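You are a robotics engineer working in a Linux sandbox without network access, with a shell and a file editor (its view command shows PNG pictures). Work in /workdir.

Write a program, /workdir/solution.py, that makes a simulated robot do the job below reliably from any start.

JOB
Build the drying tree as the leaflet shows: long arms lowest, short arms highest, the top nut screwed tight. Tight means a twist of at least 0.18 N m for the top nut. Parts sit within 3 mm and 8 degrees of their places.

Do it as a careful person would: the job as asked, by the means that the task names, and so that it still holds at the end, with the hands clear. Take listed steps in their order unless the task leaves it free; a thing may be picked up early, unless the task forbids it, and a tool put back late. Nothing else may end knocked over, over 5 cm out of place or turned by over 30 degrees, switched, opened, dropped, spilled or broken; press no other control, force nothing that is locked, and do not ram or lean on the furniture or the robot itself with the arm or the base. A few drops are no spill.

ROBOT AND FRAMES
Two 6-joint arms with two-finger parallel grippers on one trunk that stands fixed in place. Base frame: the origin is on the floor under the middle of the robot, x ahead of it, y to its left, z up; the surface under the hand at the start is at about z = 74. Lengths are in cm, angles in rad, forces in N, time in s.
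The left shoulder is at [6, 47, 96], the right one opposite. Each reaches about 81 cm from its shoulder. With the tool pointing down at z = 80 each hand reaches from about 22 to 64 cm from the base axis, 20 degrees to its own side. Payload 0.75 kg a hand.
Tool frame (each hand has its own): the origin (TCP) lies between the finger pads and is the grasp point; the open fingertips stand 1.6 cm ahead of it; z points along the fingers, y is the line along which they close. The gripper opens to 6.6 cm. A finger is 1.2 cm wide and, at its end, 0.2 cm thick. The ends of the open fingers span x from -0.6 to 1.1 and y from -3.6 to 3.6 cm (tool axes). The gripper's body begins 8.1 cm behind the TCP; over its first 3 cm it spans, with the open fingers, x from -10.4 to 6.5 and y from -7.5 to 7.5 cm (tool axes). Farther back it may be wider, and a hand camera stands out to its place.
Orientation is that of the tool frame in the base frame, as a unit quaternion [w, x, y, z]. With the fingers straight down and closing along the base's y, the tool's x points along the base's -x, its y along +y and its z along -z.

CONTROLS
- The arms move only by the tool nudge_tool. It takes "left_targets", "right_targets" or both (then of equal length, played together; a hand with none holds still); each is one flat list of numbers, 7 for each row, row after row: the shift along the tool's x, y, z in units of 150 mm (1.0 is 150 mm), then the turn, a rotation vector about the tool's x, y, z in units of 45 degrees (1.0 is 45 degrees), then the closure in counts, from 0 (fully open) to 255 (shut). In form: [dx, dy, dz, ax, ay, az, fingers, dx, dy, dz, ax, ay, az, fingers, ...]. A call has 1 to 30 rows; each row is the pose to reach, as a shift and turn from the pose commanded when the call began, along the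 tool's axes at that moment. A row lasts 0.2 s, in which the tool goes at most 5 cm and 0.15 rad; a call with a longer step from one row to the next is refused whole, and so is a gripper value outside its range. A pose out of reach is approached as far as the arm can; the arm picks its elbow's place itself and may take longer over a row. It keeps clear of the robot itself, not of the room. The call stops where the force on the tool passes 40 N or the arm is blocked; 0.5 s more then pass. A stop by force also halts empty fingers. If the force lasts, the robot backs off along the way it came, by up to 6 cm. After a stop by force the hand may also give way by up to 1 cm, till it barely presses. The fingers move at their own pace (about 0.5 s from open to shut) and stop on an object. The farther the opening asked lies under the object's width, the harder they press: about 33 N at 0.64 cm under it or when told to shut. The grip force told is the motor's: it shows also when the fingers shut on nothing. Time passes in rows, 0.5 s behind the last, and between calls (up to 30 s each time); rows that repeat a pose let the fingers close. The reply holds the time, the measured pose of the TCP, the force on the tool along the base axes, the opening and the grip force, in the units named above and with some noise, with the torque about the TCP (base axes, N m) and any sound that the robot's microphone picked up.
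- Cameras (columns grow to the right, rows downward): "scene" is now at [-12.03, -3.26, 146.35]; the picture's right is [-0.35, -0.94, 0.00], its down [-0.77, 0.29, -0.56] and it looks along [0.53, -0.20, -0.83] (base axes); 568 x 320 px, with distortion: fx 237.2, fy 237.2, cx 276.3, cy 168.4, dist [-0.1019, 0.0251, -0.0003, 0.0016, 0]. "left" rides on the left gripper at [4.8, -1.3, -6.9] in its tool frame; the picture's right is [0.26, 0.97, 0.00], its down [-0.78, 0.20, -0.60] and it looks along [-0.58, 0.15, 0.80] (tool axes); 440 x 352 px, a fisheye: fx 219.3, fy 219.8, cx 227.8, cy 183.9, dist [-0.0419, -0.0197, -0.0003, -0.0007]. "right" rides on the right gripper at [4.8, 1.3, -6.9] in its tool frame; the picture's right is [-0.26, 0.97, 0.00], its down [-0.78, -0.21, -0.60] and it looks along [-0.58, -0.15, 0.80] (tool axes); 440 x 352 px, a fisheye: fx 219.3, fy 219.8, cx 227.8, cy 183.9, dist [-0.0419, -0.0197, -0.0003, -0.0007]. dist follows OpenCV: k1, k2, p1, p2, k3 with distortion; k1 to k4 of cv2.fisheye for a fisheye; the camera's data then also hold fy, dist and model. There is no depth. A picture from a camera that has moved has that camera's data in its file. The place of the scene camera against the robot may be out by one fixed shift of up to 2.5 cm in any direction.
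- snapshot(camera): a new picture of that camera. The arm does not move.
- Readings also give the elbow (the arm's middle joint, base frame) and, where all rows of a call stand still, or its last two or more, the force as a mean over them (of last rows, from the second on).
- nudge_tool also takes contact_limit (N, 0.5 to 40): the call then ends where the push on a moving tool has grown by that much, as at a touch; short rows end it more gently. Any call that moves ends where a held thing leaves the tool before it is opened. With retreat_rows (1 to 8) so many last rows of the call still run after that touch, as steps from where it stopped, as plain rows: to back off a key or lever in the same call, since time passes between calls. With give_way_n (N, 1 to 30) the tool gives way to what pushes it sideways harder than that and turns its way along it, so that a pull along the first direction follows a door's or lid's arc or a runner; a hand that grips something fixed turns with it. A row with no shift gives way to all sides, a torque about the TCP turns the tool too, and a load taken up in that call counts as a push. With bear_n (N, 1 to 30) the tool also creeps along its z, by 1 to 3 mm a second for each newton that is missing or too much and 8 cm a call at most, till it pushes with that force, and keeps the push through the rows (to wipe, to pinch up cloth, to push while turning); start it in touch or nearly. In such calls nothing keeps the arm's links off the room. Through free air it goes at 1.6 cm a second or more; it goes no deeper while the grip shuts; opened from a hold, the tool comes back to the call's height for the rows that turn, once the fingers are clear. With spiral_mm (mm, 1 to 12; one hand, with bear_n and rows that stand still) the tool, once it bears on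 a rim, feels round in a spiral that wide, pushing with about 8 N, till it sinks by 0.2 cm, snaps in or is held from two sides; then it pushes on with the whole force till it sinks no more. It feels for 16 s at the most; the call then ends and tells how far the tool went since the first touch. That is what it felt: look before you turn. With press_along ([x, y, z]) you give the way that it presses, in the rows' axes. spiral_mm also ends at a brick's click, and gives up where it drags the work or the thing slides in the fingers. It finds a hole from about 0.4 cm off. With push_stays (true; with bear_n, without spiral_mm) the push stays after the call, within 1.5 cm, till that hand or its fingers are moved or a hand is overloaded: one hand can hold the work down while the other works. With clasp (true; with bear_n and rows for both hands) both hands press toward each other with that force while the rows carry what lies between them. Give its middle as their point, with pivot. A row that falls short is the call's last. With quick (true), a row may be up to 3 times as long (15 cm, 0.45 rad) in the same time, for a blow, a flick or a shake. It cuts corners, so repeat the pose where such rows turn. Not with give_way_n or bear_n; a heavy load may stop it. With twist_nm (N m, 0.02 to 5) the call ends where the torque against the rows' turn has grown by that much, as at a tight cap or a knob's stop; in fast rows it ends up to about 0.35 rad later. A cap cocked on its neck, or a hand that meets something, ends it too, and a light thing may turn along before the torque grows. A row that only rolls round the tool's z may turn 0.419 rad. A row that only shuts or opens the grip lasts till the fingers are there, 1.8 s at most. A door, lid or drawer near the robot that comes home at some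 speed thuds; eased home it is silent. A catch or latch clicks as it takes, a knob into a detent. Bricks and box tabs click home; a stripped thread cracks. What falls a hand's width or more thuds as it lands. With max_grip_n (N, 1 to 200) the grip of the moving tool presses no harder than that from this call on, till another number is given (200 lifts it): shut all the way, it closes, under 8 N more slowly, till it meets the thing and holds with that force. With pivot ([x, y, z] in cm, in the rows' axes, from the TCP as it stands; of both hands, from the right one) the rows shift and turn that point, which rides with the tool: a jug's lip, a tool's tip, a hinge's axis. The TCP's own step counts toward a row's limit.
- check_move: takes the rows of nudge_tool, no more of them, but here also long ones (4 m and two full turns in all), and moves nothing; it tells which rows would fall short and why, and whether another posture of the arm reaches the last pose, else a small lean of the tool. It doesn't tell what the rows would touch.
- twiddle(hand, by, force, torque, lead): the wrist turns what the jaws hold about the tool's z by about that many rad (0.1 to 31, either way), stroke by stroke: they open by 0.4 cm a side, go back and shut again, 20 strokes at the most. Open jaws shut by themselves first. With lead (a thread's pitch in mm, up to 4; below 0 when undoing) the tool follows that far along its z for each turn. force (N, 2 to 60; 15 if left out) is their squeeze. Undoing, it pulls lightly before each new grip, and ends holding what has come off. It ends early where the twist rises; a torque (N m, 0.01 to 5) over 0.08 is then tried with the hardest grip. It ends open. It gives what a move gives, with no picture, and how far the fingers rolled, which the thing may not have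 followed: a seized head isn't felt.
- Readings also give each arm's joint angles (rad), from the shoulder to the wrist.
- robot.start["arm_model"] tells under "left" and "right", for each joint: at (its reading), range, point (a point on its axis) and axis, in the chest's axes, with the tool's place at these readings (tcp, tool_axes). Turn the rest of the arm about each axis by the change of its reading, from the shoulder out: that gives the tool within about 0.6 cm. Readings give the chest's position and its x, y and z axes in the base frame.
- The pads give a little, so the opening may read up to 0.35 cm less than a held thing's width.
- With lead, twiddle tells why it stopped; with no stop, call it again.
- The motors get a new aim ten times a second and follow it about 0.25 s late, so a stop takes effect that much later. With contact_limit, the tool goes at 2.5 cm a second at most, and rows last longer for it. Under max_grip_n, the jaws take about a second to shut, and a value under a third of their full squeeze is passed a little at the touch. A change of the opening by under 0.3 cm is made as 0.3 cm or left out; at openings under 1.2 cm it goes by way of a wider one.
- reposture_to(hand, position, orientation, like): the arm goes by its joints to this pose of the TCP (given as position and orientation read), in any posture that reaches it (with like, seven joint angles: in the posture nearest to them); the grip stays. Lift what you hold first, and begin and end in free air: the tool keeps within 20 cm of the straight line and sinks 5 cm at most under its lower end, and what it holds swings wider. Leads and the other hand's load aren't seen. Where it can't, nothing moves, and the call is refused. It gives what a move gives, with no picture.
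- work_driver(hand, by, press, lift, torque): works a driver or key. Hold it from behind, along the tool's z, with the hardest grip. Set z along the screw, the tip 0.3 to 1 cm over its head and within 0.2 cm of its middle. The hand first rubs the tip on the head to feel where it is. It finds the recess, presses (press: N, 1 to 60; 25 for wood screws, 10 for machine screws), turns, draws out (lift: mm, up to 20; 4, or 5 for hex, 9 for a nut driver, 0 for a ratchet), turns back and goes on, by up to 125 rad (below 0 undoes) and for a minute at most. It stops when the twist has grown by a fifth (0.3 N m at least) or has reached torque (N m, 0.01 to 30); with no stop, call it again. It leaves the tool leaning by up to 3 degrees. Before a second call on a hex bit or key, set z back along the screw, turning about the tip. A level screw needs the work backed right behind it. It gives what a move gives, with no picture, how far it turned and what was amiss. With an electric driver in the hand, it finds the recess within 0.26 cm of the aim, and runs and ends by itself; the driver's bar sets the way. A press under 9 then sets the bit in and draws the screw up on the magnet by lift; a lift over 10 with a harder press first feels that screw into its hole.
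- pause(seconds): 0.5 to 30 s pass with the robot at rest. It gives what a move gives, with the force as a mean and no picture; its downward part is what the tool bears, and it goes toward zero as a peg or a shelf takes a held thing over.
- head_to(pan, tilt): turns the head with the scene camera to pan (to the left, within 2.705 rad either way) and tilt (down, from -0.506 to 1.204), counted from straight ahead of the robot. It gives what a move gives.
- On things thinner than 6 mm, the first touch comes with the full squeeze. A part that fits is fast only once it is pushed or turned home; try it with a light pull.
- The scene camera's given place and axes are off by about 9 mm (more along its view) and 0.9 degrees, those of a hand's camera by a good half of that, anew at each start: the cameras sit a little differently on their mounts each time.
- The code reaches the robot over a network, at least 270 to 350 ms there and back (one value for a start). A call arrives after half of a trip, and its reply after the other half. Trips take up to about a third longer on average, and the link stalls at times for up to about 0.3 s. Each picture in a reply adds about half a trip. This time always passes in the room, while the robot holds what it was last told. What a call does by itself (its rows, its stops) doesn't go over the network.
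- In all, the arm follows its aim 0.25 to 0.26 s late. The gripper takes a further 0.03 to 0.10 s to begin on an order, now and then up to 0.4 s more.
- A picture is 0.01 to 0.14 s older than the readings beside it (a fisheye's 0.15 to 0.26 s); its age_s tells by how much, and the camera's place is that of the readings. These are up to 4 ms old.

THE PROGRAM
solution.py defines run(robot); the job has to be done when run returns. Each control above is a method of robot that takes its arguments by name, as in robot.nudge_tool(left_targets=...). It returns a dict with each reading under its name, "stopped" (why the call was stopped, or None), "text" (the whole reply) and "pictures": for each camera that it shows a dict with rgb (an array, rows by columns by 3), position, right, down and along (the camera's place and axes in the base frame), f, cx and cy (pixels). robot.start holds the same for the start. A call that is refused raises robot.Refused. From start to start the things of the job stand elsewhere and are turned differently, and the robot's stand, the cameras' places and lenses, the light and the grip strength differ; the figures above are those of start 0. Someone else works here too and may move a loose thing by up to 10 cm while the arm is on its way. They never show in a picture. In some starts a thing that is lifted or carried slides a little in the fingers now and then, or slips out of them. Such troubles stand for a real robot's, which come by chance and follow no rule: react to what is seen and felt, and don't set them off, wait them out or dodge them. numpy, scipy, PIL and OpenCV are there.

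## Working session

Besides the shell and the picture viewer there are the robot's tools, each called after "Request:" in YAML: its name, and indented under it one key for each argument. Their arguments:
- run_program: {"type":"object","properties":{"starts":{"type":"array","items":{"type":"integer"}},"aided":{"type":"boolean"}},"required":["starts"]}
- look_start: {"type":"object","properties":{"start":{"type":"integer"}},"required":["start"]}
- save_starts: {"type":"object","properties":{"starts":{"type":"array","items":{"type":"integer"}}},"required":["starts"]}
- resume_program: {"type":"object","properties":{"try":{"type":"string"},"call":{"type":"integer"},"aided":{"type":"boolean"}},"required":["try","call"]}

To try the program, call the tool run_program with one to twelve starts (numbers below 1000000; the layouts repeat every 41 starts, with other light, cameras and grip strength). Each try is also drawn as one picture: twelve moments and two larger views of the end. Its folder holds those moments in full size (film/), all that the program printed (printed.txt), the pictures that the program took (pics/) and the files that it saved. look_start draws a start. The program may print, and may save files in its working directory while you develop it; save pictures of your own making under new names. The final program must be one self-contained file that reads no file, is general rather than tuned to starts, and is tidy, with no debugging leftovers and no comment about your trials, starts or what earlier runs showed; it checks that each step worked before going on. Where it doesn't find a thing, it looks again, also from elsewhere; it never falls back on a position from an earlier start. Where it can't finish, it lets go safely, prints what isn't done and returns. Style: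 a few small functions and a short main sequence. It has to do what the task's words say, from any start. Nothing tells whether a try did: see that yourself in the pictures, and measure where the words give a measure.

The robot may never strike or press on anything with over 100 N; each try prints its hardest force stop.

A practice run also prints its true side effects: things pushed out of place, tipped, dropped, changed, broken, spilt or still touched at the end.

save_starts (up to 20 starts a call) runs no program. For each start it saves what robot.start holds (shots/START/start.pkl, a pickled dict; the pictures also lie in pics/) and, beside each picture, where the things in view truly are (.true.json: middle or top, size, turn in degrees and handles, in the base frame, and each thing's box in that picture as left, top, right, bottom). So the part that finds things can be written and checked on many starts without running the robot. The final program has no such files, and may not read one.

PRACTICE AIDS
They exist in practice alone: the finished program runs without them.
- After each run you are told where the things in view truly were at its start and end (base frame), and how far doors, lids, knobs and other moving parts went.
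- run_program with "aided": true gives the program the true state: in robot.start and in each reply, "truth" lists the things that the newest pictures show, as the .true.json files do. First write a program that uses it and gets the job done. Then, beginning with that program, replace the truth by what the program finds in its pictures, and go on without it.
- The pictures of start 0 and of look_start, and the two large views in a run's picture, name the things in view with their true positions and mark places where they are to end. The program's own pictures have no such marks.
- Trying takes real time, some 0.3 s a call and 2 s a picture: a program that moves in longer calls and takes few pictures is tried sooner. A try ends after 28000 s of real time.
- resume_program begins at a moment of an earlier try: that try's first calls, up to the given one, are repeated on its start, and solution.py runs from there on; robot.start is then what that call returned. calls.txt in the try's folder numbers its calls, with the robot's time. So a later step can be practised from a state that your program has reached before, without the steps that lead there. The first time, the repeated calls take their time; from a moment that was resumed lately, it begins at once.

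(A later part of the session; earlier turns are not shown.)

```bash
cd /workdir && cat src/p4_hand.py src/p5_calibrate.py src/p6_find.py src/p7_scene.py
```

```text
# ------------------------------------------------------------------ moving a hand

OPEN = 6.6
FRICTION = np.array([5.5, 8, 8, 3, 2, 6]) * 1e-3  # how far each joint's aim leads it before it slides
STIFFNESS = np.array([43, 265, 227, 10.4, 37.1, 10.4])  # N m per rad


def beads(xs, ys, zs, radius):
    return [(x, y, z, radius) for x in xs for y in ys for z in zs]


FINGER = np.array(beads((0.2, 0.62), [0.22], [1.35], 0.32) + beads((0.0, 0.85), [0.4], [0.6], 0.45)
                  + beads((-0.3, 1.1), [0.65], [-0.4], 0.6) + beads((-0.6, 0.45, 1.5), [1.05], [-1.6], 0.8)
                  + beads((-0.9, 0.5, 1.9), [1.5], [-3.1], 1.1) + beads((-1.6, 0.35, 2.3), [1.7], (-5, -7), 1.45))
BODY = np.array(beads((-5, -7.5, -10), (-1.2, 1.2), (-11, -13), 2.3) + beads((-0.7, 1.7), np.linspace(-6.2, 6.2, 7), [-9.3], 2.0)
                + beads([-1], (-1, 1), (-12.5, -16), 3.8) + [(4.7, 1.3, -8.5, 2.5), (3.5, 0, -11.5, 2.5)])


class Hand:
    """One arm with its gripper and camera. Joint angles are true ones: the readings plus an offset."""

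    def __init__(self, robot, side):
        self.robot, self.side = robot, side
        self.offset, self.lead = np.zeros(6), np.zeros(6)
        self.closure, self.held, self.hold = 0, None, None
        self.note(robot.start)
        self.stated_mount = inverse(tool_at(side, self.read)) @ camera_pose(robot.start["pictures"][side])
        self.mount, self.white = self.stated_mount, None
        self.blank = View(robot.start["pictures"][side], self)  # shows what the open fingers hide

    def note(self, reply):
        w, *v = unit(np.array(reply[self.side + "_orientation"], float))
        turn = unit(np.array(v)) * 2 * np.arctan2(length(v), w)
        self.read = joints_for(self.side, pose(reply[self.side + "_position"], turn))
        self.width = reply[self.side + "_grip_width"]
        self.force = np.array(reply.get(self.side + "_mean force", reply[self.side + "_force"]))
        self.reply = reply
        if self.held:
            self.held.T = self.tool @ self.hold

    @property
    def q(self):
        return self.read + self.offset

    @property
    def tool(self):
        return tool_at(self.side, self.q)

    def balls(self, q=None, width=None):
        """The arm as balls (x, y, z, radius): fingers, gripper, then seven from the wrist on and five from the elbow on."""
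        elbow, wrist, tool = links(self.side, self.q if q is None else q)
        finger = FINGER + [0, (self.width if width is None else width) / 2, 0, 0]
        gripper = np.r_[finger, finger * [1, -1, 1, 1], BODY] @ MIRROR[self.side]
        limbs = np.r_[np.linspace(wrist[:3, 3], elbow[:3, 3], 7, endpoint=False),
                      np.linspace(elbow[:3, 3], (MIRROR[self.side] @ SHOULDER)[:3, 3], 5)]
        return np.r_[np.c_[carry(tool, gripper[:, :3]), gripper[:, 3]], np.c_[limbs, np.full(12, 4.5)]]

    def play(self, aims, pressing=False, **options):
        """Sends joint aims, one a row. Unless it presses, a joint that has slid is taken to be led by its friction."""
        back, before = inverse(tool_at(self.side, self.read + self.lead)), self.q
        units = np.repeat([15, np.pi / 4], 3)
        rows = [np.r_[screw(back @ tool_at(self.side, aim - self.offset)) / units, self.closure] for aim in aims]
        reply = self.robot.nudge_tool(**{self.side + "_targets": np.ravel(rows).tolist()}, **options)
        self.note(reply)
        self.lead = np.zeros(6) if reply["stopped"] else aims[-1] - self.q
        if not (pressing or reply["stopped"]):
            moved = self.q - before
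            self.lead = np.where(abs(moved) > 0.008, FRICTION * np.sign(moved), self.lead.clip(-FRICTION, FRICTION))
        return not reply["stopped"]

    def follow(self, path, speed=3.5):
        """Runs along a list of postures at so many cm a row, starting and ending gently."""
        path = np.array([self.q + self.lead, *path])
        fine = np.vstack([np.linspace(a, b, 20, endpoint=False) for a, b in zip(path, path[1:])] + [path[-1:]])
        tools = [tool_at(self.side, q) for q in fine]
        steps = np.array([gap(A, B) for A, B in zip(tools, tools[1:])])
        rows = np.r_[0, np.cumsum(np.maximum.reduce([length(steps[:, :3]) / speed, length(steps[:, 3:]) / 0.12,
                                                      abs(np.diff(fine, axis=0)).max(1) / 0.14]) + 1e-9)]
        calls = int(rows[-1] // 20) + 1
        share = rows[-1] / calls
        ease = np.minimum(np.minimum(*np.array([[1], [-1]]) * np.arange(int(share) + 3) + [[1], [int(share) + 3]]), 3)
        for call in range(calls):
            at = share * (call + np.cumsum(ease) / ease.sum()) if share > 1 else [share / 2, share]
            aims = np.array([np.interp(at, rows, joint) for joint in fine.T]).T
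            moved = aims[-1] - aims[max(len(aims) - 4, 0)]
            push = FRICTION * np.tanh(moved / 0.004)
            if not self.play([*(aims + push), aims[-1] + push]):
                raise Trouble(f"the {self.side} hand was stopped: {self.reply['stopped']}")

    def shift(self, path, push=0.0, **options):
        """A small move along some postures, with the joints' friction taken up first so that they start together."""
        change = path[-1] - self.q
        lead = np.where(abs(change) > 5e-4, FRICTION * np.sign(change), self.lead.clip(-FRICTION, FRICTION) / 2)
        return self.play([q + lead + push for q in (*path, path[-1])], **options)

    def glide(self, goal, held=np.eye(4), speed=0.5, **options):
        """Takes a pose that rides with the tool straight to the goal, at so many cm a row."""
        start = self.tool @ held
        way = gap(start, goal)
        rows = int(np.clip(max(length(way[:3]) / speed, length(way[3:]) / 0.05), 2, 28))
        poses = [nudged(start, start[:3, 3], way * (k + 1) / rows) for k in range(rows)]
        path = [joints_for(self.side, T @ inverse(held)) for T in poses]
        if min(map(joint_room, path)) < -0.06:
            raise Trouble(f"the {self.side} hand cannot reach so far")
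        return self.shift(path, **options)

    def correction(self, goal, held):
        """The change of the shoulder's and the wrist's joints that gives a riding pose the goal's place and heading."""
        change, joints, axes = np.zeros(6), [1, 3, 4, 5], [0, 1, 2, 5]
        for _ in range(2):
            miss = gap(tool_at(self.side, self.q + change) @ held, goal)
            change[joints] += np.linalg.solve(jacobian(self.side, self.q + change, held)[np.ix_(axes, joints)], miss[axes])
        return change

    def take_aim(self, goal, held, within=0.04):
        """Sets the wrist, which moves finely, so that the shoulder alone will lower a riding pose onto the goal."""
        for _ in range(6):
            change = self.correction(goal, held) * [0, 0, 0, 1, 1, 1]
            miss = jacobian(self.side, self.q, held) @ change
            if length(miss[:3]) < within and abs(miss[5]) < within / 4:
                break
            self.shift([self.q + change / 2, self.q + change])

    def lower(self, depth, held, **options):
        """Lowers a riding pose by the shoulder alone, so that the other joints' friction cannot bend its way."""
        change = np.eye(6)[1] * depth / -jacobian(self.side, self.q, held)[2, 1]
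        self.play(np.linspace(self.q + self.lead, self.q + self.lead + change, 5)[[1, 2, 3, 4, 4]], **options)

    def jaws(self, width, **options):
        self.closure = float(np.clip(255 * (1 - width / OPEN), 0, 255))
        self.play([self.q + self.lead] * 5, pressing=True, **options)


# ------------------------------------------------------------------ calibrating the hands

OFFSET_SPREAD = np.radians([1.5, 1.5, 1.5, 3, 3, 3])
VIEW_LEEWAY = leeway(0.15, 0.005)  # what the joints' offsets leave unexplained


def table_colour(views):
    spots = layer(TABLE, np.mgrid[26:62, -55:55].reshape(2, -1).T)
    seen = np.vstack([pick_out(v.rgb, v.project(spots))[pick_out(v.clear, v.project(spots)) > 0.99] for v in views])
    return np.median(seen[seen.mean(1) > 0.5 * np.percentile(seen.mean(1), 80)], axis=0)


def true_mount(views):
    """Where the camera sits on its gripper, from the dark outlines that the fingers leave in every picture."""
    view = views[0]
    shade = np.percentile([v.rgb.mean(2) for v in views], 70, axis=0)
    patches, _ = ndimage.label(ndimage.binary_opening(shade > 0.55 * view.hand.white.mean(), iterations=2))
    room = ndimage.binary_fill_holes(patches == np.bincount(patches[patches > 0]).argmax())
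    depth = np.where(room, ndimage.distance_transform_edt(room) - 0.5, 0.5 - ndimage.distance_transform_edt(~room))
    tips = np.vstack([outline[14:46] for outline in view.fingers()])

    def misses(x):
        pixels = view.project(tips, view.hand.stated_mount @ unscrew(x))
        return np.r_[ndimage.map_coordinates(depth, pixels.T[::-1], order=1, mode="nearest"), x[3:] * 120]

    x = least_squares(misses, np.zeros(6), loss="soft_l1", f_scale=3).x
    return view.hand.stated_mount @ unscrew(least_squares(misses, x, loss="soft_l1", f_scale=0.5).x)


def landmarks(view):
    """The round parts that a picture shows whole: kind, and middle in the camera's frame."""
    for kind, size in (("foot", 16), ("dish", 14.2), ("hub", 6)):
        mask = cv2.morphologyEx(np.uint8((view.colours[SHAPES[kind].colour] > 0.5) * view.clear), cv2.MORPH_OPEN, np.ones((3, 3)))
        for outline in cv2.findContours(mask, cv2.RETR_EXTERNAL, cv2.CHAIN_APPROX_NONE)[0]:
            whole = pick_out(cv2.erode(view.clear, np.ones((3, 3))), outline[:, 0]).mean() > 0.9
            flat = np.float32(view.onto(outline[:, 0].astype(float), TABLE + 1)[:, :2])
            middle, sides, _ = cv2.minAreaRect(flat)
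            if (whole and len(outline) > 40 and 0.8 * size < min(sides) < 1.25 * size and max(sides) < 1.7 * size
                    and cv2.contourArea(flat) > 0.65 * np.prod(sides) and length(np.r_[middle] - view.eye[:2]) < 42):
                yield kind, carry(inverse(view.T), [*middle, TABLE + 1])


def rough_offsets(hands, views):
    """Finds the joints' offsets with which all pictures put the landmarks in the same places."""
    sightings = [(view, *landmark) for view in views for landmark in landmarks(view)]

    def places(x):
        for hand, offset in zip(hands, x.reshape(2, 6) * OFFSET_SPREAD):
            hand.offset = offset
        for view in views:
            view.place()
        rays = np.array([view.T[:3, :3] @ point for view, _, point in sightings])
        return np.array([view.eye + ray * (TABLE + 1 - view.eye[2]) / ray[2] for (view, *_), ray in zip(sightings, rays)])

    if len(sightings) < 8:
        raise Trouble("too few parts are in view to calibrate the cameras")
    kinds, x = np.array([kind for _, kind, _ in sightings]), np.zeros(12)
    for gate in (5, 3, 1.5):
        near = cdist(places(x), places(x)) < np.where(kinds == "hub", gate, 3 * gate)
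        first, second = np.nonzero(np.triu(near & (kinds == kinds[:, None]), 1))
        x = least_squares(lambda x: np.r_[(lambda p: p[first] - p[second])(places(x)).ravel(), 0.3 * x], x,
                          loss="cauchy", f_scale=gate / 4).x
    places(x)


def calibrate(hands, parts, views, doubt):
    """Fits all parts and views at once, the views tied together by their hand's offsets, and corrects those."""
    effect = np.zeros((len(views), 6, 2, 6))
    for k, view in enumerate(views):
        view.place()
        effect[k, :, hands.index(view.hand)] = jacobian(view.hand.side, view.read + view.hand.offset, view.hand.mount)
    effect, spread = effect.reshape(-1, 12), np.diag(np.tile(OFFSET_SPREAD * doubt, 2) ** 2)
    together = effect @ spread @ effect.T + block_diag(*[VIEW_LEEWAY] * len(views))
    moved = fit(parts, views, [resting_leeway(part) for part in parts], [together], parts)
    for hand, change in zip(hands, (spread @ effect.T @ np.linalg.solve(together, moved)).reshape(2, 6)):
        hand.offset = hand.offset + change


def resting_leeway(part):
    """Whatever lies on the table itself is level and at a known height."""
    corners = carry(part.T, part.shape.points)
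    if abs(corners[:, 2].min() - TABLE) < 0.15 and abs(part.T[2, :3]).max() > 0.9995:
        return leeway((1, 1, 0.01), (0.002, 0.002, 0.2))
    return leeway(0.5, 0.1)


# ------------------------------------------------------------------ finding the parts on the table

CELL, CORNER = 0.4, np.array([16.0, -78.0])
SPOTS = np.moveaxis(np.indices((190, 391)), 0, -1) * CELL + CORNER


def uncovered(view, parts):
    """Where a picture shows neither the robot nor one of these parts."""
    mask = view.clear * (1 - view.colours["black"])
    for part in parts:
        piece = part.shape.solid * 100 + (part.shape.points[:, 0] // 3 if "arm" in part.kind else 0)
        for k in np.unique(piece):
            outline = cv2.convexHull(np.int32(view.project(carry(part.T, part.shape.points[piece == k])).round()))
            cv2.drawContours(mask, [outline], 0, 0, -1)
            cv2.drawContours(mask, [outline], 0, 0, 5)
    return mask


def votes(views, known, heights, test):
    """For each spot at each height, the share of the pictures in which it passes a test."""
    yes, asked = np.zeros((2, len(heights), *SPOTS.shape[:2]))
    for view in views:
        mask, near = uncovered(view, known), length(SPOTS - view.eye[:2]) < 42
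        for k, height in enumerate(heights):
            spots = layer(TABLE + height, SPOTS[near])
            pixels = view.project(spots)
            weight = pick_out(mask, pixels) * np.minimum(1, (30 / length(spots - view.eye)) ** 2)
            seen, passed = weight > 0, np.zeros(len(spots))
            passed[seen] = test(view, spots[seen], pixels[seen])
            yes[k][near] += weight * passed
            asked[k][near] += weight
    return yes / (asked + 0.4)


def coloured(colour):
    return lambda view, spots, pixels: pick_out(view.colours[colour], pixels)


def flanked(view, spots, pixels):
    """The test for a post's axis: it is pale, with an upright edge on either side."""
    side = view.project(spots + 1.3 * unit(np.cross(UP, spots - view.eye))) - pixels
    step = [length(pick_out(view.rgb, pixels + way + 1.7 * unit(way)) - pick_out(view.rgb, pixels + way - 1.7 * unit(way)))
            for way in (side, -side)]
    return np.sqrt(ramp(step[0], 4, 22) * ramp(step[1], 4, 22)) * pick_out(view.colours["pale"], pixels)


def peaks(share, size, least):
    smooth = ndimage.gaussian_filter(share, size / CELL)
    top = (smooth == ndimage.maximum_filter(smooth, int(3 / CELL))) & (smooth > least)
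    return SPOTS[top][np.argsort(-smooth[top])]


def bars(share, heights):
    """The straight runs, longest first, in a volume of votes: their two ends."""
    level, *cell = np.nonzero(share > 0.62)
    points, chance = np.c_[SPOTS[tuple(cell)], TABLE + heights[level]], np.random.default_rng(0)

    def run(start, way):
        along = (points - start) @ way
        near = np.flatnonzero(length(points - start - along[:, None] * way) < 0.6)
        near = near[np.argsort(along[near])]
        return max(np.split(near, np.flatnonzero(np.diff(along[near]) > 1.0) + 1), key=len)

    while len(points) > 30:
        pairs = points[chance.integers(len(points), size=(1500, 2))]
        pairs = pairs[abs(length(pairs[:, 1] - pairs[:, 0]) - 10) < 6][:150]
        best = max((run(a, unit(b - a)) for a, b in pairs), key=len, default=[])
        if len(best) < 30:
            return
        for _ in range(2):
            middle = points[best].mean(0)
            way = np.linalg.svd(points[best] - middle, full_matrices=False)[2][0]
            best = run(middle, way)
        along = (points - middle) @ way
        first, last = along[best].min(), along[best].max()
        yield middle + first * way, middle + last * way
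        points = points[length(points - middle - along.clip(first, last)[:, None] * way) > 1.1]


def arms_along(first, last, kinds):
    """All ways in which an arm might lie along a run."""
    for kind, (start, end) in itertools.product(kinds, ((first, last), (last, first))):
        spare = 2 * SHAPES[kind].middle[0] + 1.2 - length(end - start)
        way = unit(end - start)
        side = unit(np.cross(UP, way))
        for slide in ([spare / 2] if abs(spare) < 1.3 else [0, spare] if -2.5 < spare < 6 else []):
            for roll in np.arange(4) * np.pi / 2:
                T = pose(start - slide * way, np.c_[way, side, np.cross(way, side)]) @ spin(0, roll) @ pose((0.6, 0, -0.6))
                if carry(T, SHAPES[kind].skin)[:, 2].min() > TABLE - 0.9:
                    yield Part(kind, T)


def best_views(place, views, count):
    seen = [view for view in views if pick_out(view.clear, view.project(place + UP * [[0], [1], [-1]])).any()]
    return sorted(seen, key=lambda view: length(view.eye - place))[:count]


def likeliest(guesses, views, known):
    """Fits each guess; gives the one that the pictures bear out best, if they do."""
    def merit(guess, reaches):
        fit([guess], views, [resting_leeway(guess)], [], known, reaches)
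        good, seen = support(guess, views, known)
        guess.share = good / max(seen, 150)
        return good - 0.45 * seen

    if guesses:
        views = best_views(guesses[0].middle, views, 7)
        guesses = sorted(guesses, key=lambda guess: -merit(guess, (6, 3)))[:3]
        best = max(guesses, key=lambda guess: merit(guess, (3, 2, 1.5)))
        core = carry(best.T, best.shape.middle + 0.4 * (best.shape.skin - best.shape.middle))
        if best.share > 0.45 and Bulk(known).distance(core).min() > -0.2:
            return best


def find_round(kinds, views, known, wanted):
    """Adds the parts of these kinds, all of one colour, that stand upright on the table."""
    colour, size = SHAPES[kinds[0]].colour, SHAPES[kinds[0]].high[0, 0]
    if colour == "pale":
        seeds = peaks(votes(views, known, (1.5, 4, 6.5), flanked).mean(0), 0.2, 0.3)[:10]
    else:
        seeds = peaks(votes(views, known, [SHAPES[kinds[0]].high[0, -1] / 2], coloured(colour))[0], 0.55 * size, 0.35)[:8]
    found = []
    for seed in seeds:
        guesses = [Part(kind, pose((*seed, TABLE), (0, 0, yaw))) for kind in kinds
                   for yaw in np.arange(max(SHAPES[kind].turns, 1)) * np.pi / 8]
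        found += filter(None, [likeliest(guesses, views, known + found)])
    for part in sorted(found, key=lambda part: -part.share):
        if wanted(part.kind):
            known.append(part)


def find_arms(views, known, wanted):
    heights = np.arange(0.3, 5.4, 0.5)
    for first, last in bars(votes(views, known, heights, coloured("wood")), heights):
        kinds = [kind for kind in SHAPES if "arm" in kind and wanted(kind)]
        known += filter(None, [likeliest(list(arms_along(first, last, kinds)), views, known)])


def find_parts(views, known, groups):
    """Adds to the known parts those of the missing ones that the pictures show."""
    def wanted(kind):
        return NEEDED[kind] > sum(part.kind == kind for part in known)

    for group in groups:
        kinds = [kind for kind in SHAPES if group in kind and wanted(kind)]
        if kinds and group == "arm":
            find_arms(views, known, wanted)
        elif kinds:
            find_round(kinds, views, known, wanted)


# ------------------------------------------------------------------ keeping clear of things

PLATE_EDGE, PLATE_TOP = 19.0, 83.5  # the plate that carries the arms
BASES = np.array(beads([6], (-47, 47), (86, 93), 10.5))


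class Scene:
    """The hands and all that is known of the table: the parts, and other things as (top, distance map)."""

    def __init__(self, robot):
        self.robot = robot
        self.hands = [Hand(robot, "left"), Hand(robot, "right")]
        self.parts, self.tree = [], []
        self.things = [(TABLE + 13, np.zeros(SPOTS.shape[:2])), (TABLE + 30, (66 - SPOTS[..., 0]).clip(0))]
        self.chance = np.random.default_rng(0)

    def other(self, hand):
        return self.hands[hand is self.hands[0]]

    def look(self, hand):
        return View(self.robot.snapshot(camera=hand.side)["pictures"][hand.side], hand, self.other(hand).balls())


class Space:
    """Where one arm may go with its jaws at some width and something in them, while the other stands still."""

    def __init__(self, scene, hand, width=None, load=None, ignore=(), other=None):
        self.scene, self.hand, self.width = scene, hand, hand.width if width is None else width
        part, hold = load or (hand.held, hand.hold)
        self.load = carry(hold, part.shape.skin) if part else np.zeros((0, 3))
        self.bulk = Bulk([p for p in scene.parts if p is not part and p not in ignore])
        self.other = scene.other(hand).balls() if other is None else other

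    def gaps(self, balls):
        points, cell = balls[:, :3], np.clip(((balls[:, :2] - CORNER) / CELL).round().astype(int), 0, np.array(SPOTS.shape[:2]) - 1)
        gaps = [points[:, 2] - TABLE, self.bulk.distance(points), np.maximum(points[:, 0] - PLATE_EDGE, points[:, 2] - PLATE_TOP)]
        gaps += [np.hypot(distance[tuple(cell.T)], (points[:, 2] - top).clip(0)) for top, distance in self.scene.things]
        if len(self.other):
            gaps.append((cdist(points, self.other[:, :3]) - self.other[:, 3]).min(1))
        return np.minimum.reduce(gaps) - balls[:, 3]

    def clearance(self, q):
        """How near the arm, or its load, comes to anything; far below zero if the posture is out of reach."""
        if joint_room(q) < 0:
            return -9.0
        balls = self.hand.balls(q, self.width)
        load = layer(0.1, carry(tool_at(self.hand.side, q), self.load))
        outer, own = np.r_[balls[:-14], load], np.r_[balls[-9:], BASES]
        itself = (cdist(outer[:, :3], own[:, :3]) - own[:, 3] - outer[:, 3:]).min()
        return min(self.gaps(np.r_[balls[:-3], load]).min(), itself)

    def passable(self, start, end, margin):
        """Whether the straight way between two postures keeps the margin."""
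        far, done = abs(end - start) @ [70, 70, 50, 28, 38, 20] + 1e-9, 0.0
        while done < far:
            spare = self.clearance(start + (end - start) * done / far) - margin
            if spare < 0:
                return False
            done += max(1.5 * spare, 0.8)
        return True

    def route(self, goal, margin=2.0):
        """Postures that lead to the goal: straight if that is free, else by two trees of random steps."""
        start, chance = self.hand.q.clip(JOINT_LOW, JOINT_HIGH), self.scene.chance
        ends = [self.way_out(q, margin) for q in (start, goal)]
        margin = min(margin, *(self.clearance(end[-1]) - 0.05 for end in ends))
        trees = [[end] for end in ends]
        for turn in range(1500):
            near, other = trees[turn % 2], trees[1 - turn % 2]
            paths = [near[-1], min(other, key=lambda path: length(path[-1] - near[-1][-1]))]
            if (turn < 2 or grown) and self.passable(paths[0][-1], paths[1][-1], margin):
                return self.shortened(paths[turn % 2] + paths[1 - turn % 2][::-1], margin)
            aim = joints_for(self.hand.side, looking((chance.uniform(15, 55), chance.uniform(-10, 70) * -MIRROR[self.hand.side][1, 1],
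                                                      chance.uniform(90, 125)), chance.uniform(-3, 3), *chance.normal(0, 0.6, 2)))
            path = min(near, key=lambda path: length(path[-1] - aim))
            step = path[-1] + (aim - path[-1]) * min(1, 0.7 / length(aim - path[-1]))
            grown = self.passable(path[-1], step, margin) and self.clearance(step) > margin
            if grown:
                near.append(path + [step])
        raise NoWay(f"no free way for the {self.hand.side} hand")

    def way_out(self, q, margin):
        """From a posture that is near something, a short straight move to one that is not."""
        tight, T = self.clearance(q), tool_at(self.hand.side, q)
        if tight < margin:
            for far, way in itertools.product((2, 4, 7), (UP, -T[:3, 2], unit(UP - T[:3, 2]), *np.eye(3)[:2], *-np.eye(3)[:2])):
                end = joints_for(self.hand.side, pose(far * way) @ T)
                if self.clearance(end) > margin and self.passable(q, end, min(tight, 1) - 0.15):
                    return [q, end]
        return [q]

    def shortened(self, path, margin):
        for skip in range(len(path) - 1, 1, -1):
            for k in range(len(path) - skip):
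                if self.clearance(path[k + skip]) > margin and self.passable(path[k], path[k + skip], margin):
                    return self.shortened(path[:k + 1] + path[k + skip:], margin)
        return path[1:]


def travel(scene, hand, goal):
    for posture in Space(scene, hand).route(goal):
        hand.follow([posture])


def park(scene, hand):
    """Takes a hand out to its own side."""
    mirror = MIRROR[hand.side]
    for height in (100, 108):
        q = joints_for(hand.side, mirror @ looking((32, -60, height), -0.4) @ mirror)
        if Space(scene, hand).clearance(q) > 2:
            return travel(scene, hand, q)


# ------------------------------------------------------------------ choosing where to look from

GAZE = spin(1, 0.3)  # turns the tool so that the picture's free middle points along z


def insight(view, T, spots, bulk):
    """What a picture from the camera pose T tells of each spot: a 3 x 3 information matrix."""
    sight = spots - T[:3, 3]
    seen = pick_out(view.clear, view.project(spots, T)) * ~bulk.hides(spots, T[:3, 3], 0).any(1)
    way = unit(sight)
    return (seen * np.minimum(1, (22 / length(sight)) ** 2))[:, None, None] * (np.eye(3) - way[:, None] * way[..., None])


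def viewpoints(scene, hand, spots, count, distances, rises=(0.7, 1.5), known=(), margin=3.0):
    """Postures from which the hand's camera adds most to what the known pictures tell of some spots."""
    space, bulk, chance, choices = Space(scene, hand), Bulk(scene.parts), scene.chance, []
    for _ in range(6000):
        gaze = looking(spots[chance.integers(len(spots))], chance.uniform(-np.pi, np.pi), np.pi / 2 - chance.uniform(*rises))
        T = gaze @ pose((0, 0, -chance.uniform(*distances))) @ spin(2, chance.normal(0, 0.5)) @ GAZE @ pose(-hand.mount[:3, 3])
        q = joints_for(hand.side, T)
        if joint_room(q) > 0.08 and space.clearance(q) > margin:
            eye = T @ hand.mount
            sight = insight(hand.blank, eye, spots, bulk)
            way = unit(spots - eye[:3, 3])
            along = np.einsum("sk,bk->sb", way, space.other[:, :3] - eye[:3, 3]).clip(0, length(spots - eye[:3, 3])[:, None])
            blocked = (length(eye[:3, 3] + along[..., None] * way[:, None] - space.other[:, :3]) < space.other[:, 3] + 0.5).any(1)
            choices.append((q, sight * ~blocked[:, None, None], eye[:3, 3]))
            if len(choices) >= 120 + 30 * count:
                break
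    told, chosen = sum((insight(view, view.T, spots, bulk) for view in known), 0.15 * np.eye(3)), []
    while choices and len(chosen) < count:
        q, sight, eye = max(choices, key=lambda choice: np.log(np.linalg.det(told + choice[1])).mean())
        told, chosen = told + sight, chosen + [q]
        choices = [choice for choice in choices if length(choice[2] - eye) > 0.42 * distances[0]]
    return chosen


def look_over(scene, hand, spots, count, distances=(24, 32), **limits):
    """Pictures of some spots from several sides."""
    postures, views = viewpoints(scene, hand, spots, count, distances, **limits), []
    while postures:
        with suppress(NoWay):
            travel(scene, hand, postures.pop(np.argmin([abs(q - hand.q).max() for q in postures])))
            views.append(scene.look(hand))
    return views


def survey(scene):
    """Pictures of the whole table; each hand takes its own side and the middle."""
    spots, views = layer(TABLE + 1.5, np.mgrid[22:76:4, -66:22:4].reshape(2, -1).T), []
    for hand in scene.hands:
        hand.jaws(OPEN)
        park(scene, hand)
    for hand in scene.hands:
        views += look_over(scene, hand, carry(MIRROR[hand.side], spots), 13)
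        park(scene, hand)
    return views
```

```bash
cd /workdir && cat dev/t0.py dev/t1.py dev/logbot.py dev/lib.py dev/fake.py dev/mont.py dev/build.sh; ls runs
```

```text
# ---- dev: provisional handling for physical tests
PAD = np.array([0.4, 0, 1.0])
def hold_of(seat, tilt): return inverse(seat @ DOWN @ spin(1, tilt) @ pose(-PAD))
def seat(x, y, z, yaw): return pose((x, y, z), (0, 0, yaw))
def options(scene, hand, part, seats, width, goals, tilts=(0, .2, -.2, .4, -.4, .6, -.6), lift=3):
    out = []
    for (si, s), tilt in itertools.product(enumerate(seats), tilts):
        hold = hold_of(s, tilt); T = part.T @ inverse(hold); sp = Space(scene, hand, min(width + 1.6, OPEN), ignore=[part])
        c = sp.clearance(joints_for(hand.side, T)); c2 = sp.clearance(joints_for(hand.side, raised(T, 4)))
        if c < 0.05 or c2 < 0.5: continue
        for g in goals:
            sp = Space(scene, hand, min(width + 1, OPEN), ignore=[part]); qs = [joints_for(hand.side, raised(g @ inverse(hold), z)) for z in (0, lift)]
            d = min(sp.clearance(q) for q in qs); room = min(joint_room(q) for q in qs + [joints_for(hand.side, T)])
            if d > 0.05: out.append((tilt ** 2 + 0.3 * max(0.3 - room, 0) - 0.05 * min(c, 1) - 0.05 * min(d, 1), hold, g, (si, tilt, round(c, 2), round(d, 2), round(room, 2))))
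    out.sort(key=lambda o: o[0]); print(len(out), 'options; best', out[0][3] if out else None); return out
def locate(scene, parts, views, leeways):
    before = views[0].T.copy()
    fit(parts, views, leeways, [leeway(.3, .008)] + [leeway(.5, .02)] * (len(views) - 1), scene.parts)
    back = before @ inverse(views[0].T)
    for t in (*parts, *views): t.T = back @ t.T
def info(hand, label):
    r = hand.reply; print(f'[{hand.robot.n}] {label}: tcp', hand.tool[:3, 3], 'F', hand.force, 'M', r[hand.side + '_torque'], 'w', hand.width, 'gf', r[hand.side + '_grip_force'], 'lead', hand.lead * 1e3, r['stopped'] or '', [l for l in r['text'].split('\n') if 'sound' in l.lower() or 'click' in l.lower() or 'heard' in l.lower()])
def miss_of(hand, goal, held=np.eye(4)):
    g = gap(hand.tool @ held, goal); return np.r_[g[:3] * 10, np.degrees(g[3:])]
def pick(scene, hand, part, hold, width, back=4):
    hand.jaws(OPEN); T = part.T @ inverse(hold)
    travel(scene, hand, joints_for(hand.side, raised(T, back)))
    v = scene.look(hand); was = part.T.copy(); locate(scene, [part], [v], [resting_leeway(part)])
    print('refit', gap(was, part.T), 'support', np.round(support(part, [v], scene.parts)))
    hand.jaws(min(width + 1.6, OPEN))
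    hand.glide(raised(part.T, 2.6), hold, speed=.7); hand.take_aim(raised(part.T, 2.4), hold, .1)
    hand.glide(raised(part.T, 1.0), hold, speed=.5); print('  glide miss', miss_of(hand, raised(part.T, 1), hold))
    for _ in range(3):
        c = hand.correction(part.T, hold); hand.shift([hand.q + c * k / 3 for k in (1, 2, 3)]); m = miss_of(hand, part.T, hold); print('  miss', m)
        if m[2] > -1.2: break
    hand.jaws(0); info(hand, 'shut'); assert abs(hand.width - width + .1) < .3; hand.held, hand.hold = part, inverse(hand.tool) @ part.T
    mark(scene, 'picked')
def effort(hand, force, at=np.eye(4)):
    return (jacobian(hand.side, hand.q, at)[:3].T @ force) / 100 / STIFFNESS
def watch(scene, hand, spots, known, count=1, distances=(13, 19), rises=(0.15, 0.8)):
    return look_over(scene, scene.other(hand), spots, count, distances, rises=rises, known=known, margin=2.0)
def line_up(scene, hand, base, place, depth, radius=1.5, count=2, over=0.7):
    """hover above the goal and fit"""
    part = hand.held; goal = base.T @ place
    travel(scene, hand, joints_for(hand.side, raised(goal, depth + 2.5) @ inverse(hand.hold)))
    hand.glide(raised(goal, depth + over + .4), hand.hold)
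    views = [scene.look(hand)]
    spots = np.array([goal[:3, 3] + [x * radius, y * radius, z] for x, y in ((1, 0), (-1, 0), (0, 1), (0, -1)) for z in (depth - 1, depth + .4, depth + 2)])
    views += watch(scene, hand, spots, views, count)
    b0, p0 = base.T.copy(), part.T.copy()
    locate(scene, [base, part], views, [leeway((.6, .6, .3), (.03, .03, .05)), leeway((.2, .1, .2), (.03, .08, .03), hand.tool[:3, :3])])
    print('base moved', gap(b0, base.T), 'part moved', gap(p0, part.T), [np.round(support(p, [v], scene.parts)) for p in (base, part) for v in views])
    for t in scene.tree:
        if t is not base: t.T = base.T @ inverse(b0) @ t.T
    hand.hold = inverse(hand.tool) @ part.T; mark(scene, 'lined up')
    return views
def show(scene, views, parts, name, centre=None, half=70, s=3):
    ims = []
    for v in views:
        u, w = np.int32(v.project(parts[-1].T[:3, 3] if centre is None else centre)).clip([half, half], [440 - half, 352 - half]); box = (u - half, w - half, u + half, w + half)
        im = cv2.resize(np.uint8(v.rgb[box[1]:box[3], box[0]:box[2], ::-1].clip(0, 255)), None, fx=s, fy=s, interpolation=cv2.INTER_CUBIC); im2 = im.copy()
        for p in parts:
            for a, b in (v.project(outline_of(p, v, scene.parts)[0]) - box[:2] + .5) * s - .5: cv2.circle(im2, (int(round(a * 4)), int(round(b * 4))), 2, (0, 0, 255), -1, cv2.LINE_AA, 2)
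        ims.append(np.vstack([im[::-1, ::-1], im2[::-1, ::-1]]))
    cv2.imwrite(name + '.png', np.hstack(ims))
def descend(scene, hand, goal, heights, label=''):
    for z in heights:
        hand.glide(raised(goal, z), hand.hold, speed=.25); info(hand, f'{label} z {z:.1f} miss {miss_of(hand, raised(goal, z), hand.hold)}')
def let_go(scene, hand, width, up=4):
    hand.jaws(min(width + 1.2, OPEN)); part, hand.held = hand.held, None; hand.glide(raised(hand.tool, up), speed=1); hand.jaws(OPEN)

def land(scene, hand, goal, depth, off=(0, 0, 0), yaw=0):
    G = pose(off) @ raised(goal, depth) @ spin(2, yaw)
    hand.glide(raised(G, .45), hand.hold, speed=.3); print('  glide miss', miss_of(hand, raised(G, .45), hand.hold)); n = hand.robot.n
    hand.take_aim(G, hand.hold); print('  aimed', hand.robot.n - n, hand.correction(G, hand.hold) * 1e3, miss_of(hand, G, hand.hold))
    h = gap(G, hand.tool @ hand.hold)[2]
    for d in (h, .3, .3):
        hand.lower(d, hand.hold, pressing=True); info(hand, f'  lower {d:.2f} miss {miss_of(hand, G, hand.hold)}')
def feel_in(scene, hand, goal, depth, off=(0, 0, 0), yaw=0, wig=.045, force=3, quiet=False):
    goal = pose(off) @ goal @ spin(2, yaw); G = raised(goal, depth)
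    hand.glide(raised(G, .45), hand.hold, speed=.3); hand.take_aim(G, hand.hold, .08)
    hand.lower(gap(G, hand.tool @ hand.hold)[2] + .1, hand.hold, pressing=True)
    if not quiet: info(hand, f'  landed {miss_of(hand, G, hand.hold)}')
    stalls, extra, out = 0, 0, []
    for k in range(25):
        h = gap(goal, hand.tool @ hand.hold)[2]
        if h < .05 or stalls >= 3: break
        here = hand.tool @ hand.hold; to = pose((*here[:2, 3], goal[2, 3] + max(h - .5, -.1)), goal[:3, :3]); rows = []
        for i, a in enumerate((1, 1, -1, -1, .5, -.5, 0, 0) if stalls or k == 0 else (0, 0, 0, 0)):
            rows.append(joints_for(hand.side, to @ spin(2, a * wig) @ inverse(hand.hold)))
        lead = FRICTION * np.tanh((rows[-1] - hand.q) / .003) + effort(hand, -UP * force * stalls, hand.hold)
        hand.play([r + lead for r in rows], pressing=True); h2 = gap(goal, hand.tool @ hand.hold)[2]
        stalls = stalls + 1 if h - h2 < .1 else 0; out.append(h2)
        if not quiet: info(hand, f'  h {h2:.2f} miss {miss_of(hand, goal, hand.hold)}')
    print('heights', np.array(out)); hand.play([hand.q] * 3, pressing=True)
    return out[-1]
def truth(scene, label, hand=None, near=24):
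    if hand: scene.look(hand)
    T = scene.robot.log[-1][2].get('truth', []); c = scene.parts[0].T[:2, 3]
    print(label, [(t['name'], t['centre'], t['yaw'], t['tilt'], t['foot_top_z']) for t in T if t['centre'][2] > 80 and length(np.array(t['centre'][:2]) - c) < near])
def test(scene):
    L, R = scene.hands
    R.glide(raised(R.tool, 4), speed=1); R.play([R.q + R.lead] * 8, pressing=True)
    np.set_printoptions(formatter={'float': lambda x: f'{x:5.1f}'})
    for j, step, w in ((1, .005, .03), (4, .003, .03), (3, .003, .03), (2, .005, .03), (4, .003, .012)):
        q0, a, out = R.q.copy(), 0, []
        for s in [1] * 8 + [-1] * 9:
            a += s * step; aim = R.q + R.lead + np.eye(6)[j] * s * step; e = np.eye(6)[5] * w
            R.play([aim + e, aim - e, aim, aim], pressing=True); out.append(np.r_[a, R.q - q0] * 1e3)
        print('joint', j, 'wiggle', w); print(np.array(out).T[[0, 2, 3, 4, 5, 6]])
def run(robot): guarded(restored(robot, '015_start40', 185), test)


# ---- dev only
import pickle, time, traceback
np.set_printoptions(suppress=True, linewidth=200, precision=2)
class LogRobot:
    def __init__(s, r, start=None, base=0): s.r = r; s.start = start or r.start; s.Refused = r.Refused; s.log = []; s.base = base; s.states = {}; s.views = []
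    def __getattr__(s, name):
        def f(**k):
            r = getattr(s.r, name)(**k); s.log.append((name, k, r)); return r
        return f
    @property
    def n(s): return s.base + len(s.log)
    def save(s):
        pickle.dump(s.log, open('log.pkl', 'wb')); pickle.dump(s.start, open('start.pkl', 'wb')); pickle.dump(s.states, open('states.pkl', 'wb'))
HAND_KEYS = ('offset', 'lead', 'closure', 'mount', 'white', 'read', 'width', 'hold', 'force', 'reply')
def state_of(scene):
    ix = lambda p: None if p is None else scene.parts.index(p)
    return dict(hands=[{**{k: getattr(h, k) for k in HAND_KEYS}, 'held': ix(h.held)} for h in scene.hands], parts=[(p.kind, p.T.copy()) for p in scene.parts],
                tree=[ix(p) for p in scene.tree], things=scene.things if len(scene.robot.states) == 0 or scene.things is not getattr(scene, '_saved', None) else scene._saved)
def mark(scene, label=''):
    scene.robot.states[scene.robot.n] = state_of(scene); scene._saved = scene.things
    if label: print(f'[{scene.robot.n}] {label}')
def set_state(scene, st):
    scene.parts = [Part(k, T) for k, T in st['parts']]; scene.tree = [scene.parts[i] for i in st['tree']]; scene.things = st['things']
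    for h, d in zip(scene.hands, st['hands']):
        for k in HAND_KEYS: setattr(h, k, d[k])
        h.held = None if d['held'] is None else scene.parts[d['held']]
def restored(robot, run, n):
    folder = f'/workdir/runs/{run}/'
    scene = Scene(LogRobot(robot, pickle.load(open(folder + 'start.pkl', 'rb')), n)); set_state(scene, pickle.load(open(folder + 'states.pkl', 'rb'))[n]); return scene
_look = Scene.look
def _logged_look(s, h):
    v = _look(s, h); mark(s); v.n = s.robot.n; return v
Scene.look = _logged_look
def guarded(scene, fn):
    t = time.time()
    try: fn(scene)
    except Exception: traceback.print_exc(limit=-4, file=__import__('sys').stdout)
    mark(scene, f'end; real {time.time() - t:.0f} s, cpu {time.process_time():.0f} s'); scene.robot.save()
import glob,pickle,sys,time
sys.path.insert(0,'/workdir/dev')
from mont import load,mont,crop
for _f in sorted(glob.glob('/workdir/src/p[1-8]*.py')): exec(compile(open(_f).read(),_f,'exec'))
np.set_printoptions(suppress=True,linewidth=200,precision=2)
class Stub:
    def __init__(s,run): s.start=pickle.load(open(f'/workdir/runs/{run}/start.pkl','rb'))
def overlay(view,parts,others=(),s=2,box=None,rot=True,mask=True):
    rgb=np.uint8(view.rgb.clip(0,255)); im=np.ascontiguousarray(rgb[...,::-1])
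    if mask: im=np.uint8(im*np.where(view.clear[...,None]>.5,1,[1,1,.6])+np.where(view.clear[...,None]>.5,0,[40,0,0]).clip(0,255-im))
    box=box or (0,0,440,352); im=cv2.resize(im[box[1]:box[3],box[0]:box[2]],None,fx=s,fy=s,interpolation=cv2.INTER_CUBIC)
    for p in parts:
        for u,v in (view.project(outline_of(p,view,others)[0])-box[:2]+.5)*s-.5: cv2.circle(im,(int(round(u*4)),int(round(v*4))),2,(0,0,255),-1,cv2.LINE_AA,2)
    return np.ascontiguousarray(im[::-1,::-1]) if rot else im
NAMES={'drying tree foot':'foot','drip dish':'dish','threaded top post':'top post','top nut':'nut'}
def truth_of(L):
    T={}
    for n,k,r in L:
        for t in r.get('truth',[]): T[(t['name'],tuple(t['centre']))]=t
    return list(T.values())
def survey_views(run):
    L=load(run); R=Stub(run); hands=[Hand(R,s) for s in ('left','right')]
    pics=[(hands[k['camera']=='right'],r['pictures'][k['camera']]) for n,k,r in L if n=='snapshot' and k['camera']!='scene']
    for h in hands:
        vs=[View(p,h) for g,p in pics if g is h]; h.white=table_colour(vs); h.mount=true_mount(vs)
    return L,hands,[View(p,h) for h,p in pics]
def truth_parts(L,kinds=('foot','dish','hub','post','top post','nut')):
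    out=[]
    for t in truth_of(L):
        k=NAMES.get(t['name'],t['name'])
        if k in kinds: out.append(Part(k,pose([*t['centre'][:2],TABLE],(0,0,np.radians(t['yaw'])))))
    return out
def topmap(parts,share=None,s=2):
    im=np.zeros((190*s,391*s,3),np.uint8) if share is None else cv2.resize(np.uint8(np.clip(share,0,1)*255),None,fx=s,fy=s,interpolation=cv2.INTER_NEAREST)
    for p in parts:
        for x,y in ((carry(p.T,p.shape.points[::2])[:,:2]-CORNER)/CELL+.5)*s:
            if 0<=x<190*s and 0<=y<391*s: im[int(x),int(y)]=(255,255,255)
    return np.ascontiguousarray(im[::-1,::-1])
def compare(P,L):
    out=[]
    for t in truth_of(L):
        k=NAMES.get(t['name'],t['name']); c=[p for p in P if p.kind==k]
        if k not in SHAPES: continue
        if not c: out.append(f'MISSING {k}'); continue
        p=min(c,key=lambda p:length(p.middle-t['centre'])); d=p.middle-t['centre']; tilt=np.degrees(np.arccos(np.clip(p.T[2,2],-1,1)))
        yaw=(np.degrees(np.arctan2(p.T[1,0],p.T[0,0]))-t['yaw']-45*('post' in k)); per=360/max(p.shape.turns,1); yaw=(yaw+per/2)%per-per/2 if p.shape.turns else 0
        if length(d[:2])>1.8 or abs(d[2])>.35 or abs(tilt-t['tilt'])>8 or abs(yaw)>7: out.append(f"BAD {k} {t['centre']} d={d} tilt {tilt:.0f}/{t['tilt']} yaw {yaw:.0f}")
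    return out
def session(run):
    """scene factory for a logged run: at(n) -> (scene, view or None)"""
    ns=globals(); L=load(run); S=pickle.load(open(f'/workdir/runs/{run}/states.pkl','rb')); base=max(S)-len(L); R=Stub(run)
    def at(n):
        sc=Scene(R); set_state(sc,S[n]); name,k,r=L[n-base-1]; v=None
        if name=='snapshot': h=sc.hands[k['camera']=='right']; v=View(r['pictures'][h.side],h,sc.other(h).balls())
        return sc,v
    return L,S,base,at
_s=open('/workdir/dev/logbot.py').read(); exec(_s[:_s.index('_look = Scene.look')])
class Fake:
    """kinematic stand-in for the robot: no pictures change"""
    def __init__(s,run):
        s.start=Stub(run).start; s.r=dict(s.start); s.n=0; s.rows=0; s.T={}
        for h in ('left','right'):
            w,*v=unit(np.array(s.start[h+'_orientation'],float)); s.T[h]=pose(s.start[h+'_position'],unit(np.array(v))*2*np.arctan2(length(v),w))
    def nudge_tool(s,**k):
        from scipy.spatial.transform import Rotation as Rot
        s.n+=1
        for h in ('left','right'):
            if h+'_targets' in k:
                R=np.reshape(k[h+'_targets'],(-1,7)); assert len(R)<=30,len(R); s.rows+=len(R); P=[np.eye(4)]+[unscrew(r[:6]*np.repeat([15,np.pi/4],3)) for r in R]
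                for a,b in zip(P,P[1:]): g=gap(a,b); assert length(g[:3])<=5 and length(g[3:])<=.15,g
                s.T[h]=s.T[h]@P[-1]; s.r[h+'_position']=s.T[h][:3,3]; s.r[h+'_orientation']=np.roll(Rot.from_matrix(s.T[h][:3,:3]).as_quat(),1); s.r[h+'_grip_width']=6.6*(1-R[-1,6]/255)
        s.r['stopped']=None; return dict(s.r)
    def snapshot(s,camera): return s.start
import sys,pickle,cv2,numpy as np
def load(run): return pickle.load(open(f'/workdir/runs/{run}/log.pkl','rb'))
def mont(ims,cols,out='/workdir/tmp/a.png'):
    ims=list(ims)
    while len(ims)%cols: ims.append(np.zeros_like(ims[0]))
    cv2.imwrite(out,np.vstack([np.hstack(ims[i:i+cols]) for i in range(0,len(ims),cols)]))
def crop(rgb,box,s,label=None,rot=True):
    im=rgb[box[1]:box[3],box[0]:box[2],::-1]
    if rot: im=im[::-1,::-1]
    im=cv2.resize(np.ascontiguousarray(im),None,fx=s,fy=s,interpolation=cv2.INTER_CUBIC)
    if label is not None: cv2.putText(im,str(label),(4,16),0,0.55,(0,0,255),2)
    return im
if __name__=='__main__':
    L=load(sys.argv[1]); idx=[int(x) for x in sys.argv[2].split(',')]; box=[int(x) for x in sys.argv[3].split(',')]
    mont([crop(list(L[i-1][2]['pictures'].values())[0]['rgb'],box,float(sys.argv[4]),i) for i in idx],int(sys.argv[5]))
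#!/bin/bash
# dev/build.sh            -> final solution ; dev/build.sh dev/x.py -> src without main + dev logger + script
cd /workdir
if [ -z "$1" ]; then cat src/p*.py > solution.py; else cat $(ls src/p*.py | grep -v p9_main) dev/logbot.py "$@" > solution.py; fi
python3 -m py_compile solution.py && wc -l solution.py
002_start1
005_start17
006_start17
007_start3
007_start44
008_start7
009_start12
009_start17
009_start2
009_start21
009_start3
009_start37
009_start40
009_start9
010_start12
010_start17
010_start2
010_start3
010_start37
010_start40
011_start40
012_start40
013_start40
014_start40
015_start40
016_start40
017_start40
018_start40
019_start40
020_start40
021_start40
022_start40
023_start40
```

View /workdir/start0/pics/000_scene.png

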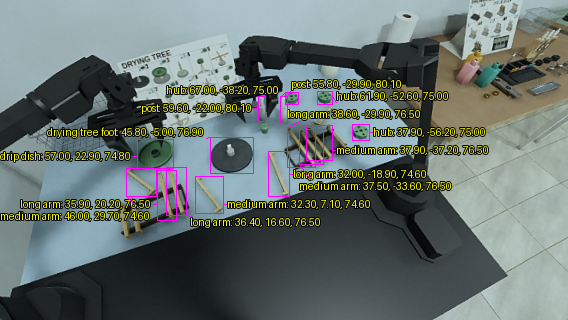

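```bash
cd /workdir && ls runs/020_start40 runs/022_start40 runs/022_start40/pics | head -40; cat shots/0/pics/*scene*.true.json | head -c 2500; ls tmp
```

```text
runs/020_start40:
calls.txt
film
film.png
log.pkl
pics
printed.txt
solution.py
start.pkl
states.pkl

runs/022_start40:
calls.txt
film
film.png
log.pkl
pics
printed.txt
solution.py
start.pkl
states.pkl
top.png

runs/022_start40/pics:
330_right.json
330_right.png
341_right.json
341_right.png
343_left.json
343_left.png
347_left.json
347_left.png
{"time_s": 0.0, "things": [{"name": "drying tree foot", "centre": [45.8, -5.0, 76.9], "size": [16.0, 16.0, 5.8], "yaw": -90.0, "tilt": 0, "foot_top_z": [74.0, 79.8], "box": [210, 137, 253, 173]}, {"name": "drip dish", "centre": [57.0, 22.9, 74.8], "size": [14.2, 14.2, 1.7], "yaw": -93.0, "tilt": 0, "foot_top_z": [74.0, 75.7], "box": [137, 139, 173, 168]}, {"name": "post", "centre": [59.6, -22.0, 80.1], "size": [2.6, 2.6, 12.3], "yaw": -96.0, "tilt": 0, "foot_top_z": [74.0, 86.3], "box": [258, 96, 265, 121]}, {"name": "hub", "centre": [67.0, -38.2, 75.0], "size": [5.9, 5.9, 2.0], "yaw": -105.0, "tilt": 0, "foot_top_z": [74.0, 76.0], "box": [285, 92, 298, 104]}, {"name": "long arm", "centre": [36.4, 16.6, 76.5], "size": [18.6, 1.2, 3.9], "yaw": 7.0, "tilt": 0, "foot_top_z": [74.6, 78.5], "box": [166, 167, 186, 215]}, {"name": "long arm", "centre": [32.0, -18.9, 74.6], "size": [18.6, 1.2, 3.9], "yaw": 179.0, "tilt": 90, "foot_top_z": [74.0, 75.2], "box": [268, 151, 289, 196]}, {"name": "long arm", "centre": [35.9, 20.2, 76.5], "size": [18.6, 1.2, 3.9], "yaw": 7.0, "tilt": 0, "foot_top_z": [74.6, 78.5], "box": [157, 170, 176, 220]}, {"name": "long arm", "centre": [38.6, -29.9, 76.5], "size": [18.6, 1.2, 3.9], "yaw": 6.0, "tilt": 0, "foot_top_z": [74.6, 78.5], "box": [287, 127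, 315, 167]}, {"name": "post", "centre": [55.8, -29.9, 80.1], "size": [2.6, 2.6, 12.3], "yaw": -59.0, "tilt": 0, "foot_top_z": [74.0, 86.3], "box": [280, 96, 287, 123]}, {"name": "hub", "centre": [61.9, -52.6, 75.0], "size": [5.9, 5.9, 2.0], "yaw": -2.0, "tilt": 0, "foot_top_z": [74.0, 76.0], "box": [317, 91, 332, 104]}, {"name": "medium arm", "centre": [32.3, 7.1, 74.6], "size": [15.6, 1.2, 3.9], "yaw": 21.0, "tilt": 90, "foot_top_z": [74.0, 75.2], "box": [195, 176, 223, 213]}, {"name": "medium arm", "centre": [37.5, -33.6, 76.5], "size": [15.6, 1.2, 3.9], "yaw": 6.0, "tilt": 0, "foot_top_z": [74.6, 78.5], "box": [299, 129, 323, 164]}, {"name": "medium arm", "centre": [46.0, 29.7, 74.6], "size": [15.6, 1.2, 3.9], "yaw": 37.0, "tilt": 90, "foot_top_z": [74.0, 75.2], "box": [126, 168, 156, 196]}, {"name": "medium arm", "centre": [37.9, -37.2, 76.5], "size": [15.6, 1.2, 3.9], "yaw": 6.0, "tilt": 0, "foot_top_z": [74.6, 78.5], "box": [306, 125, 332, 160]}, {"name": "threaded top post", "centre": [64.1, -25.9, 79.5], "size": [2.6, 2.6, 10.9], "yaw": -83.0, "tilt": 0, "foot_top_z": [74.0, 84.9]}, {"name": "hub", "centre": [37.9, -56.2, 75.0], "size": [5.9, 5.9, 2.0], "yaw": -5.0, "tilt": 0, "fo007_start3.pkl
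007_start44.pkl
a.png
m0.png
m1.png
m2.png
m3.png
s0.png
s1.png
s2.png
s3.png
t.py
```

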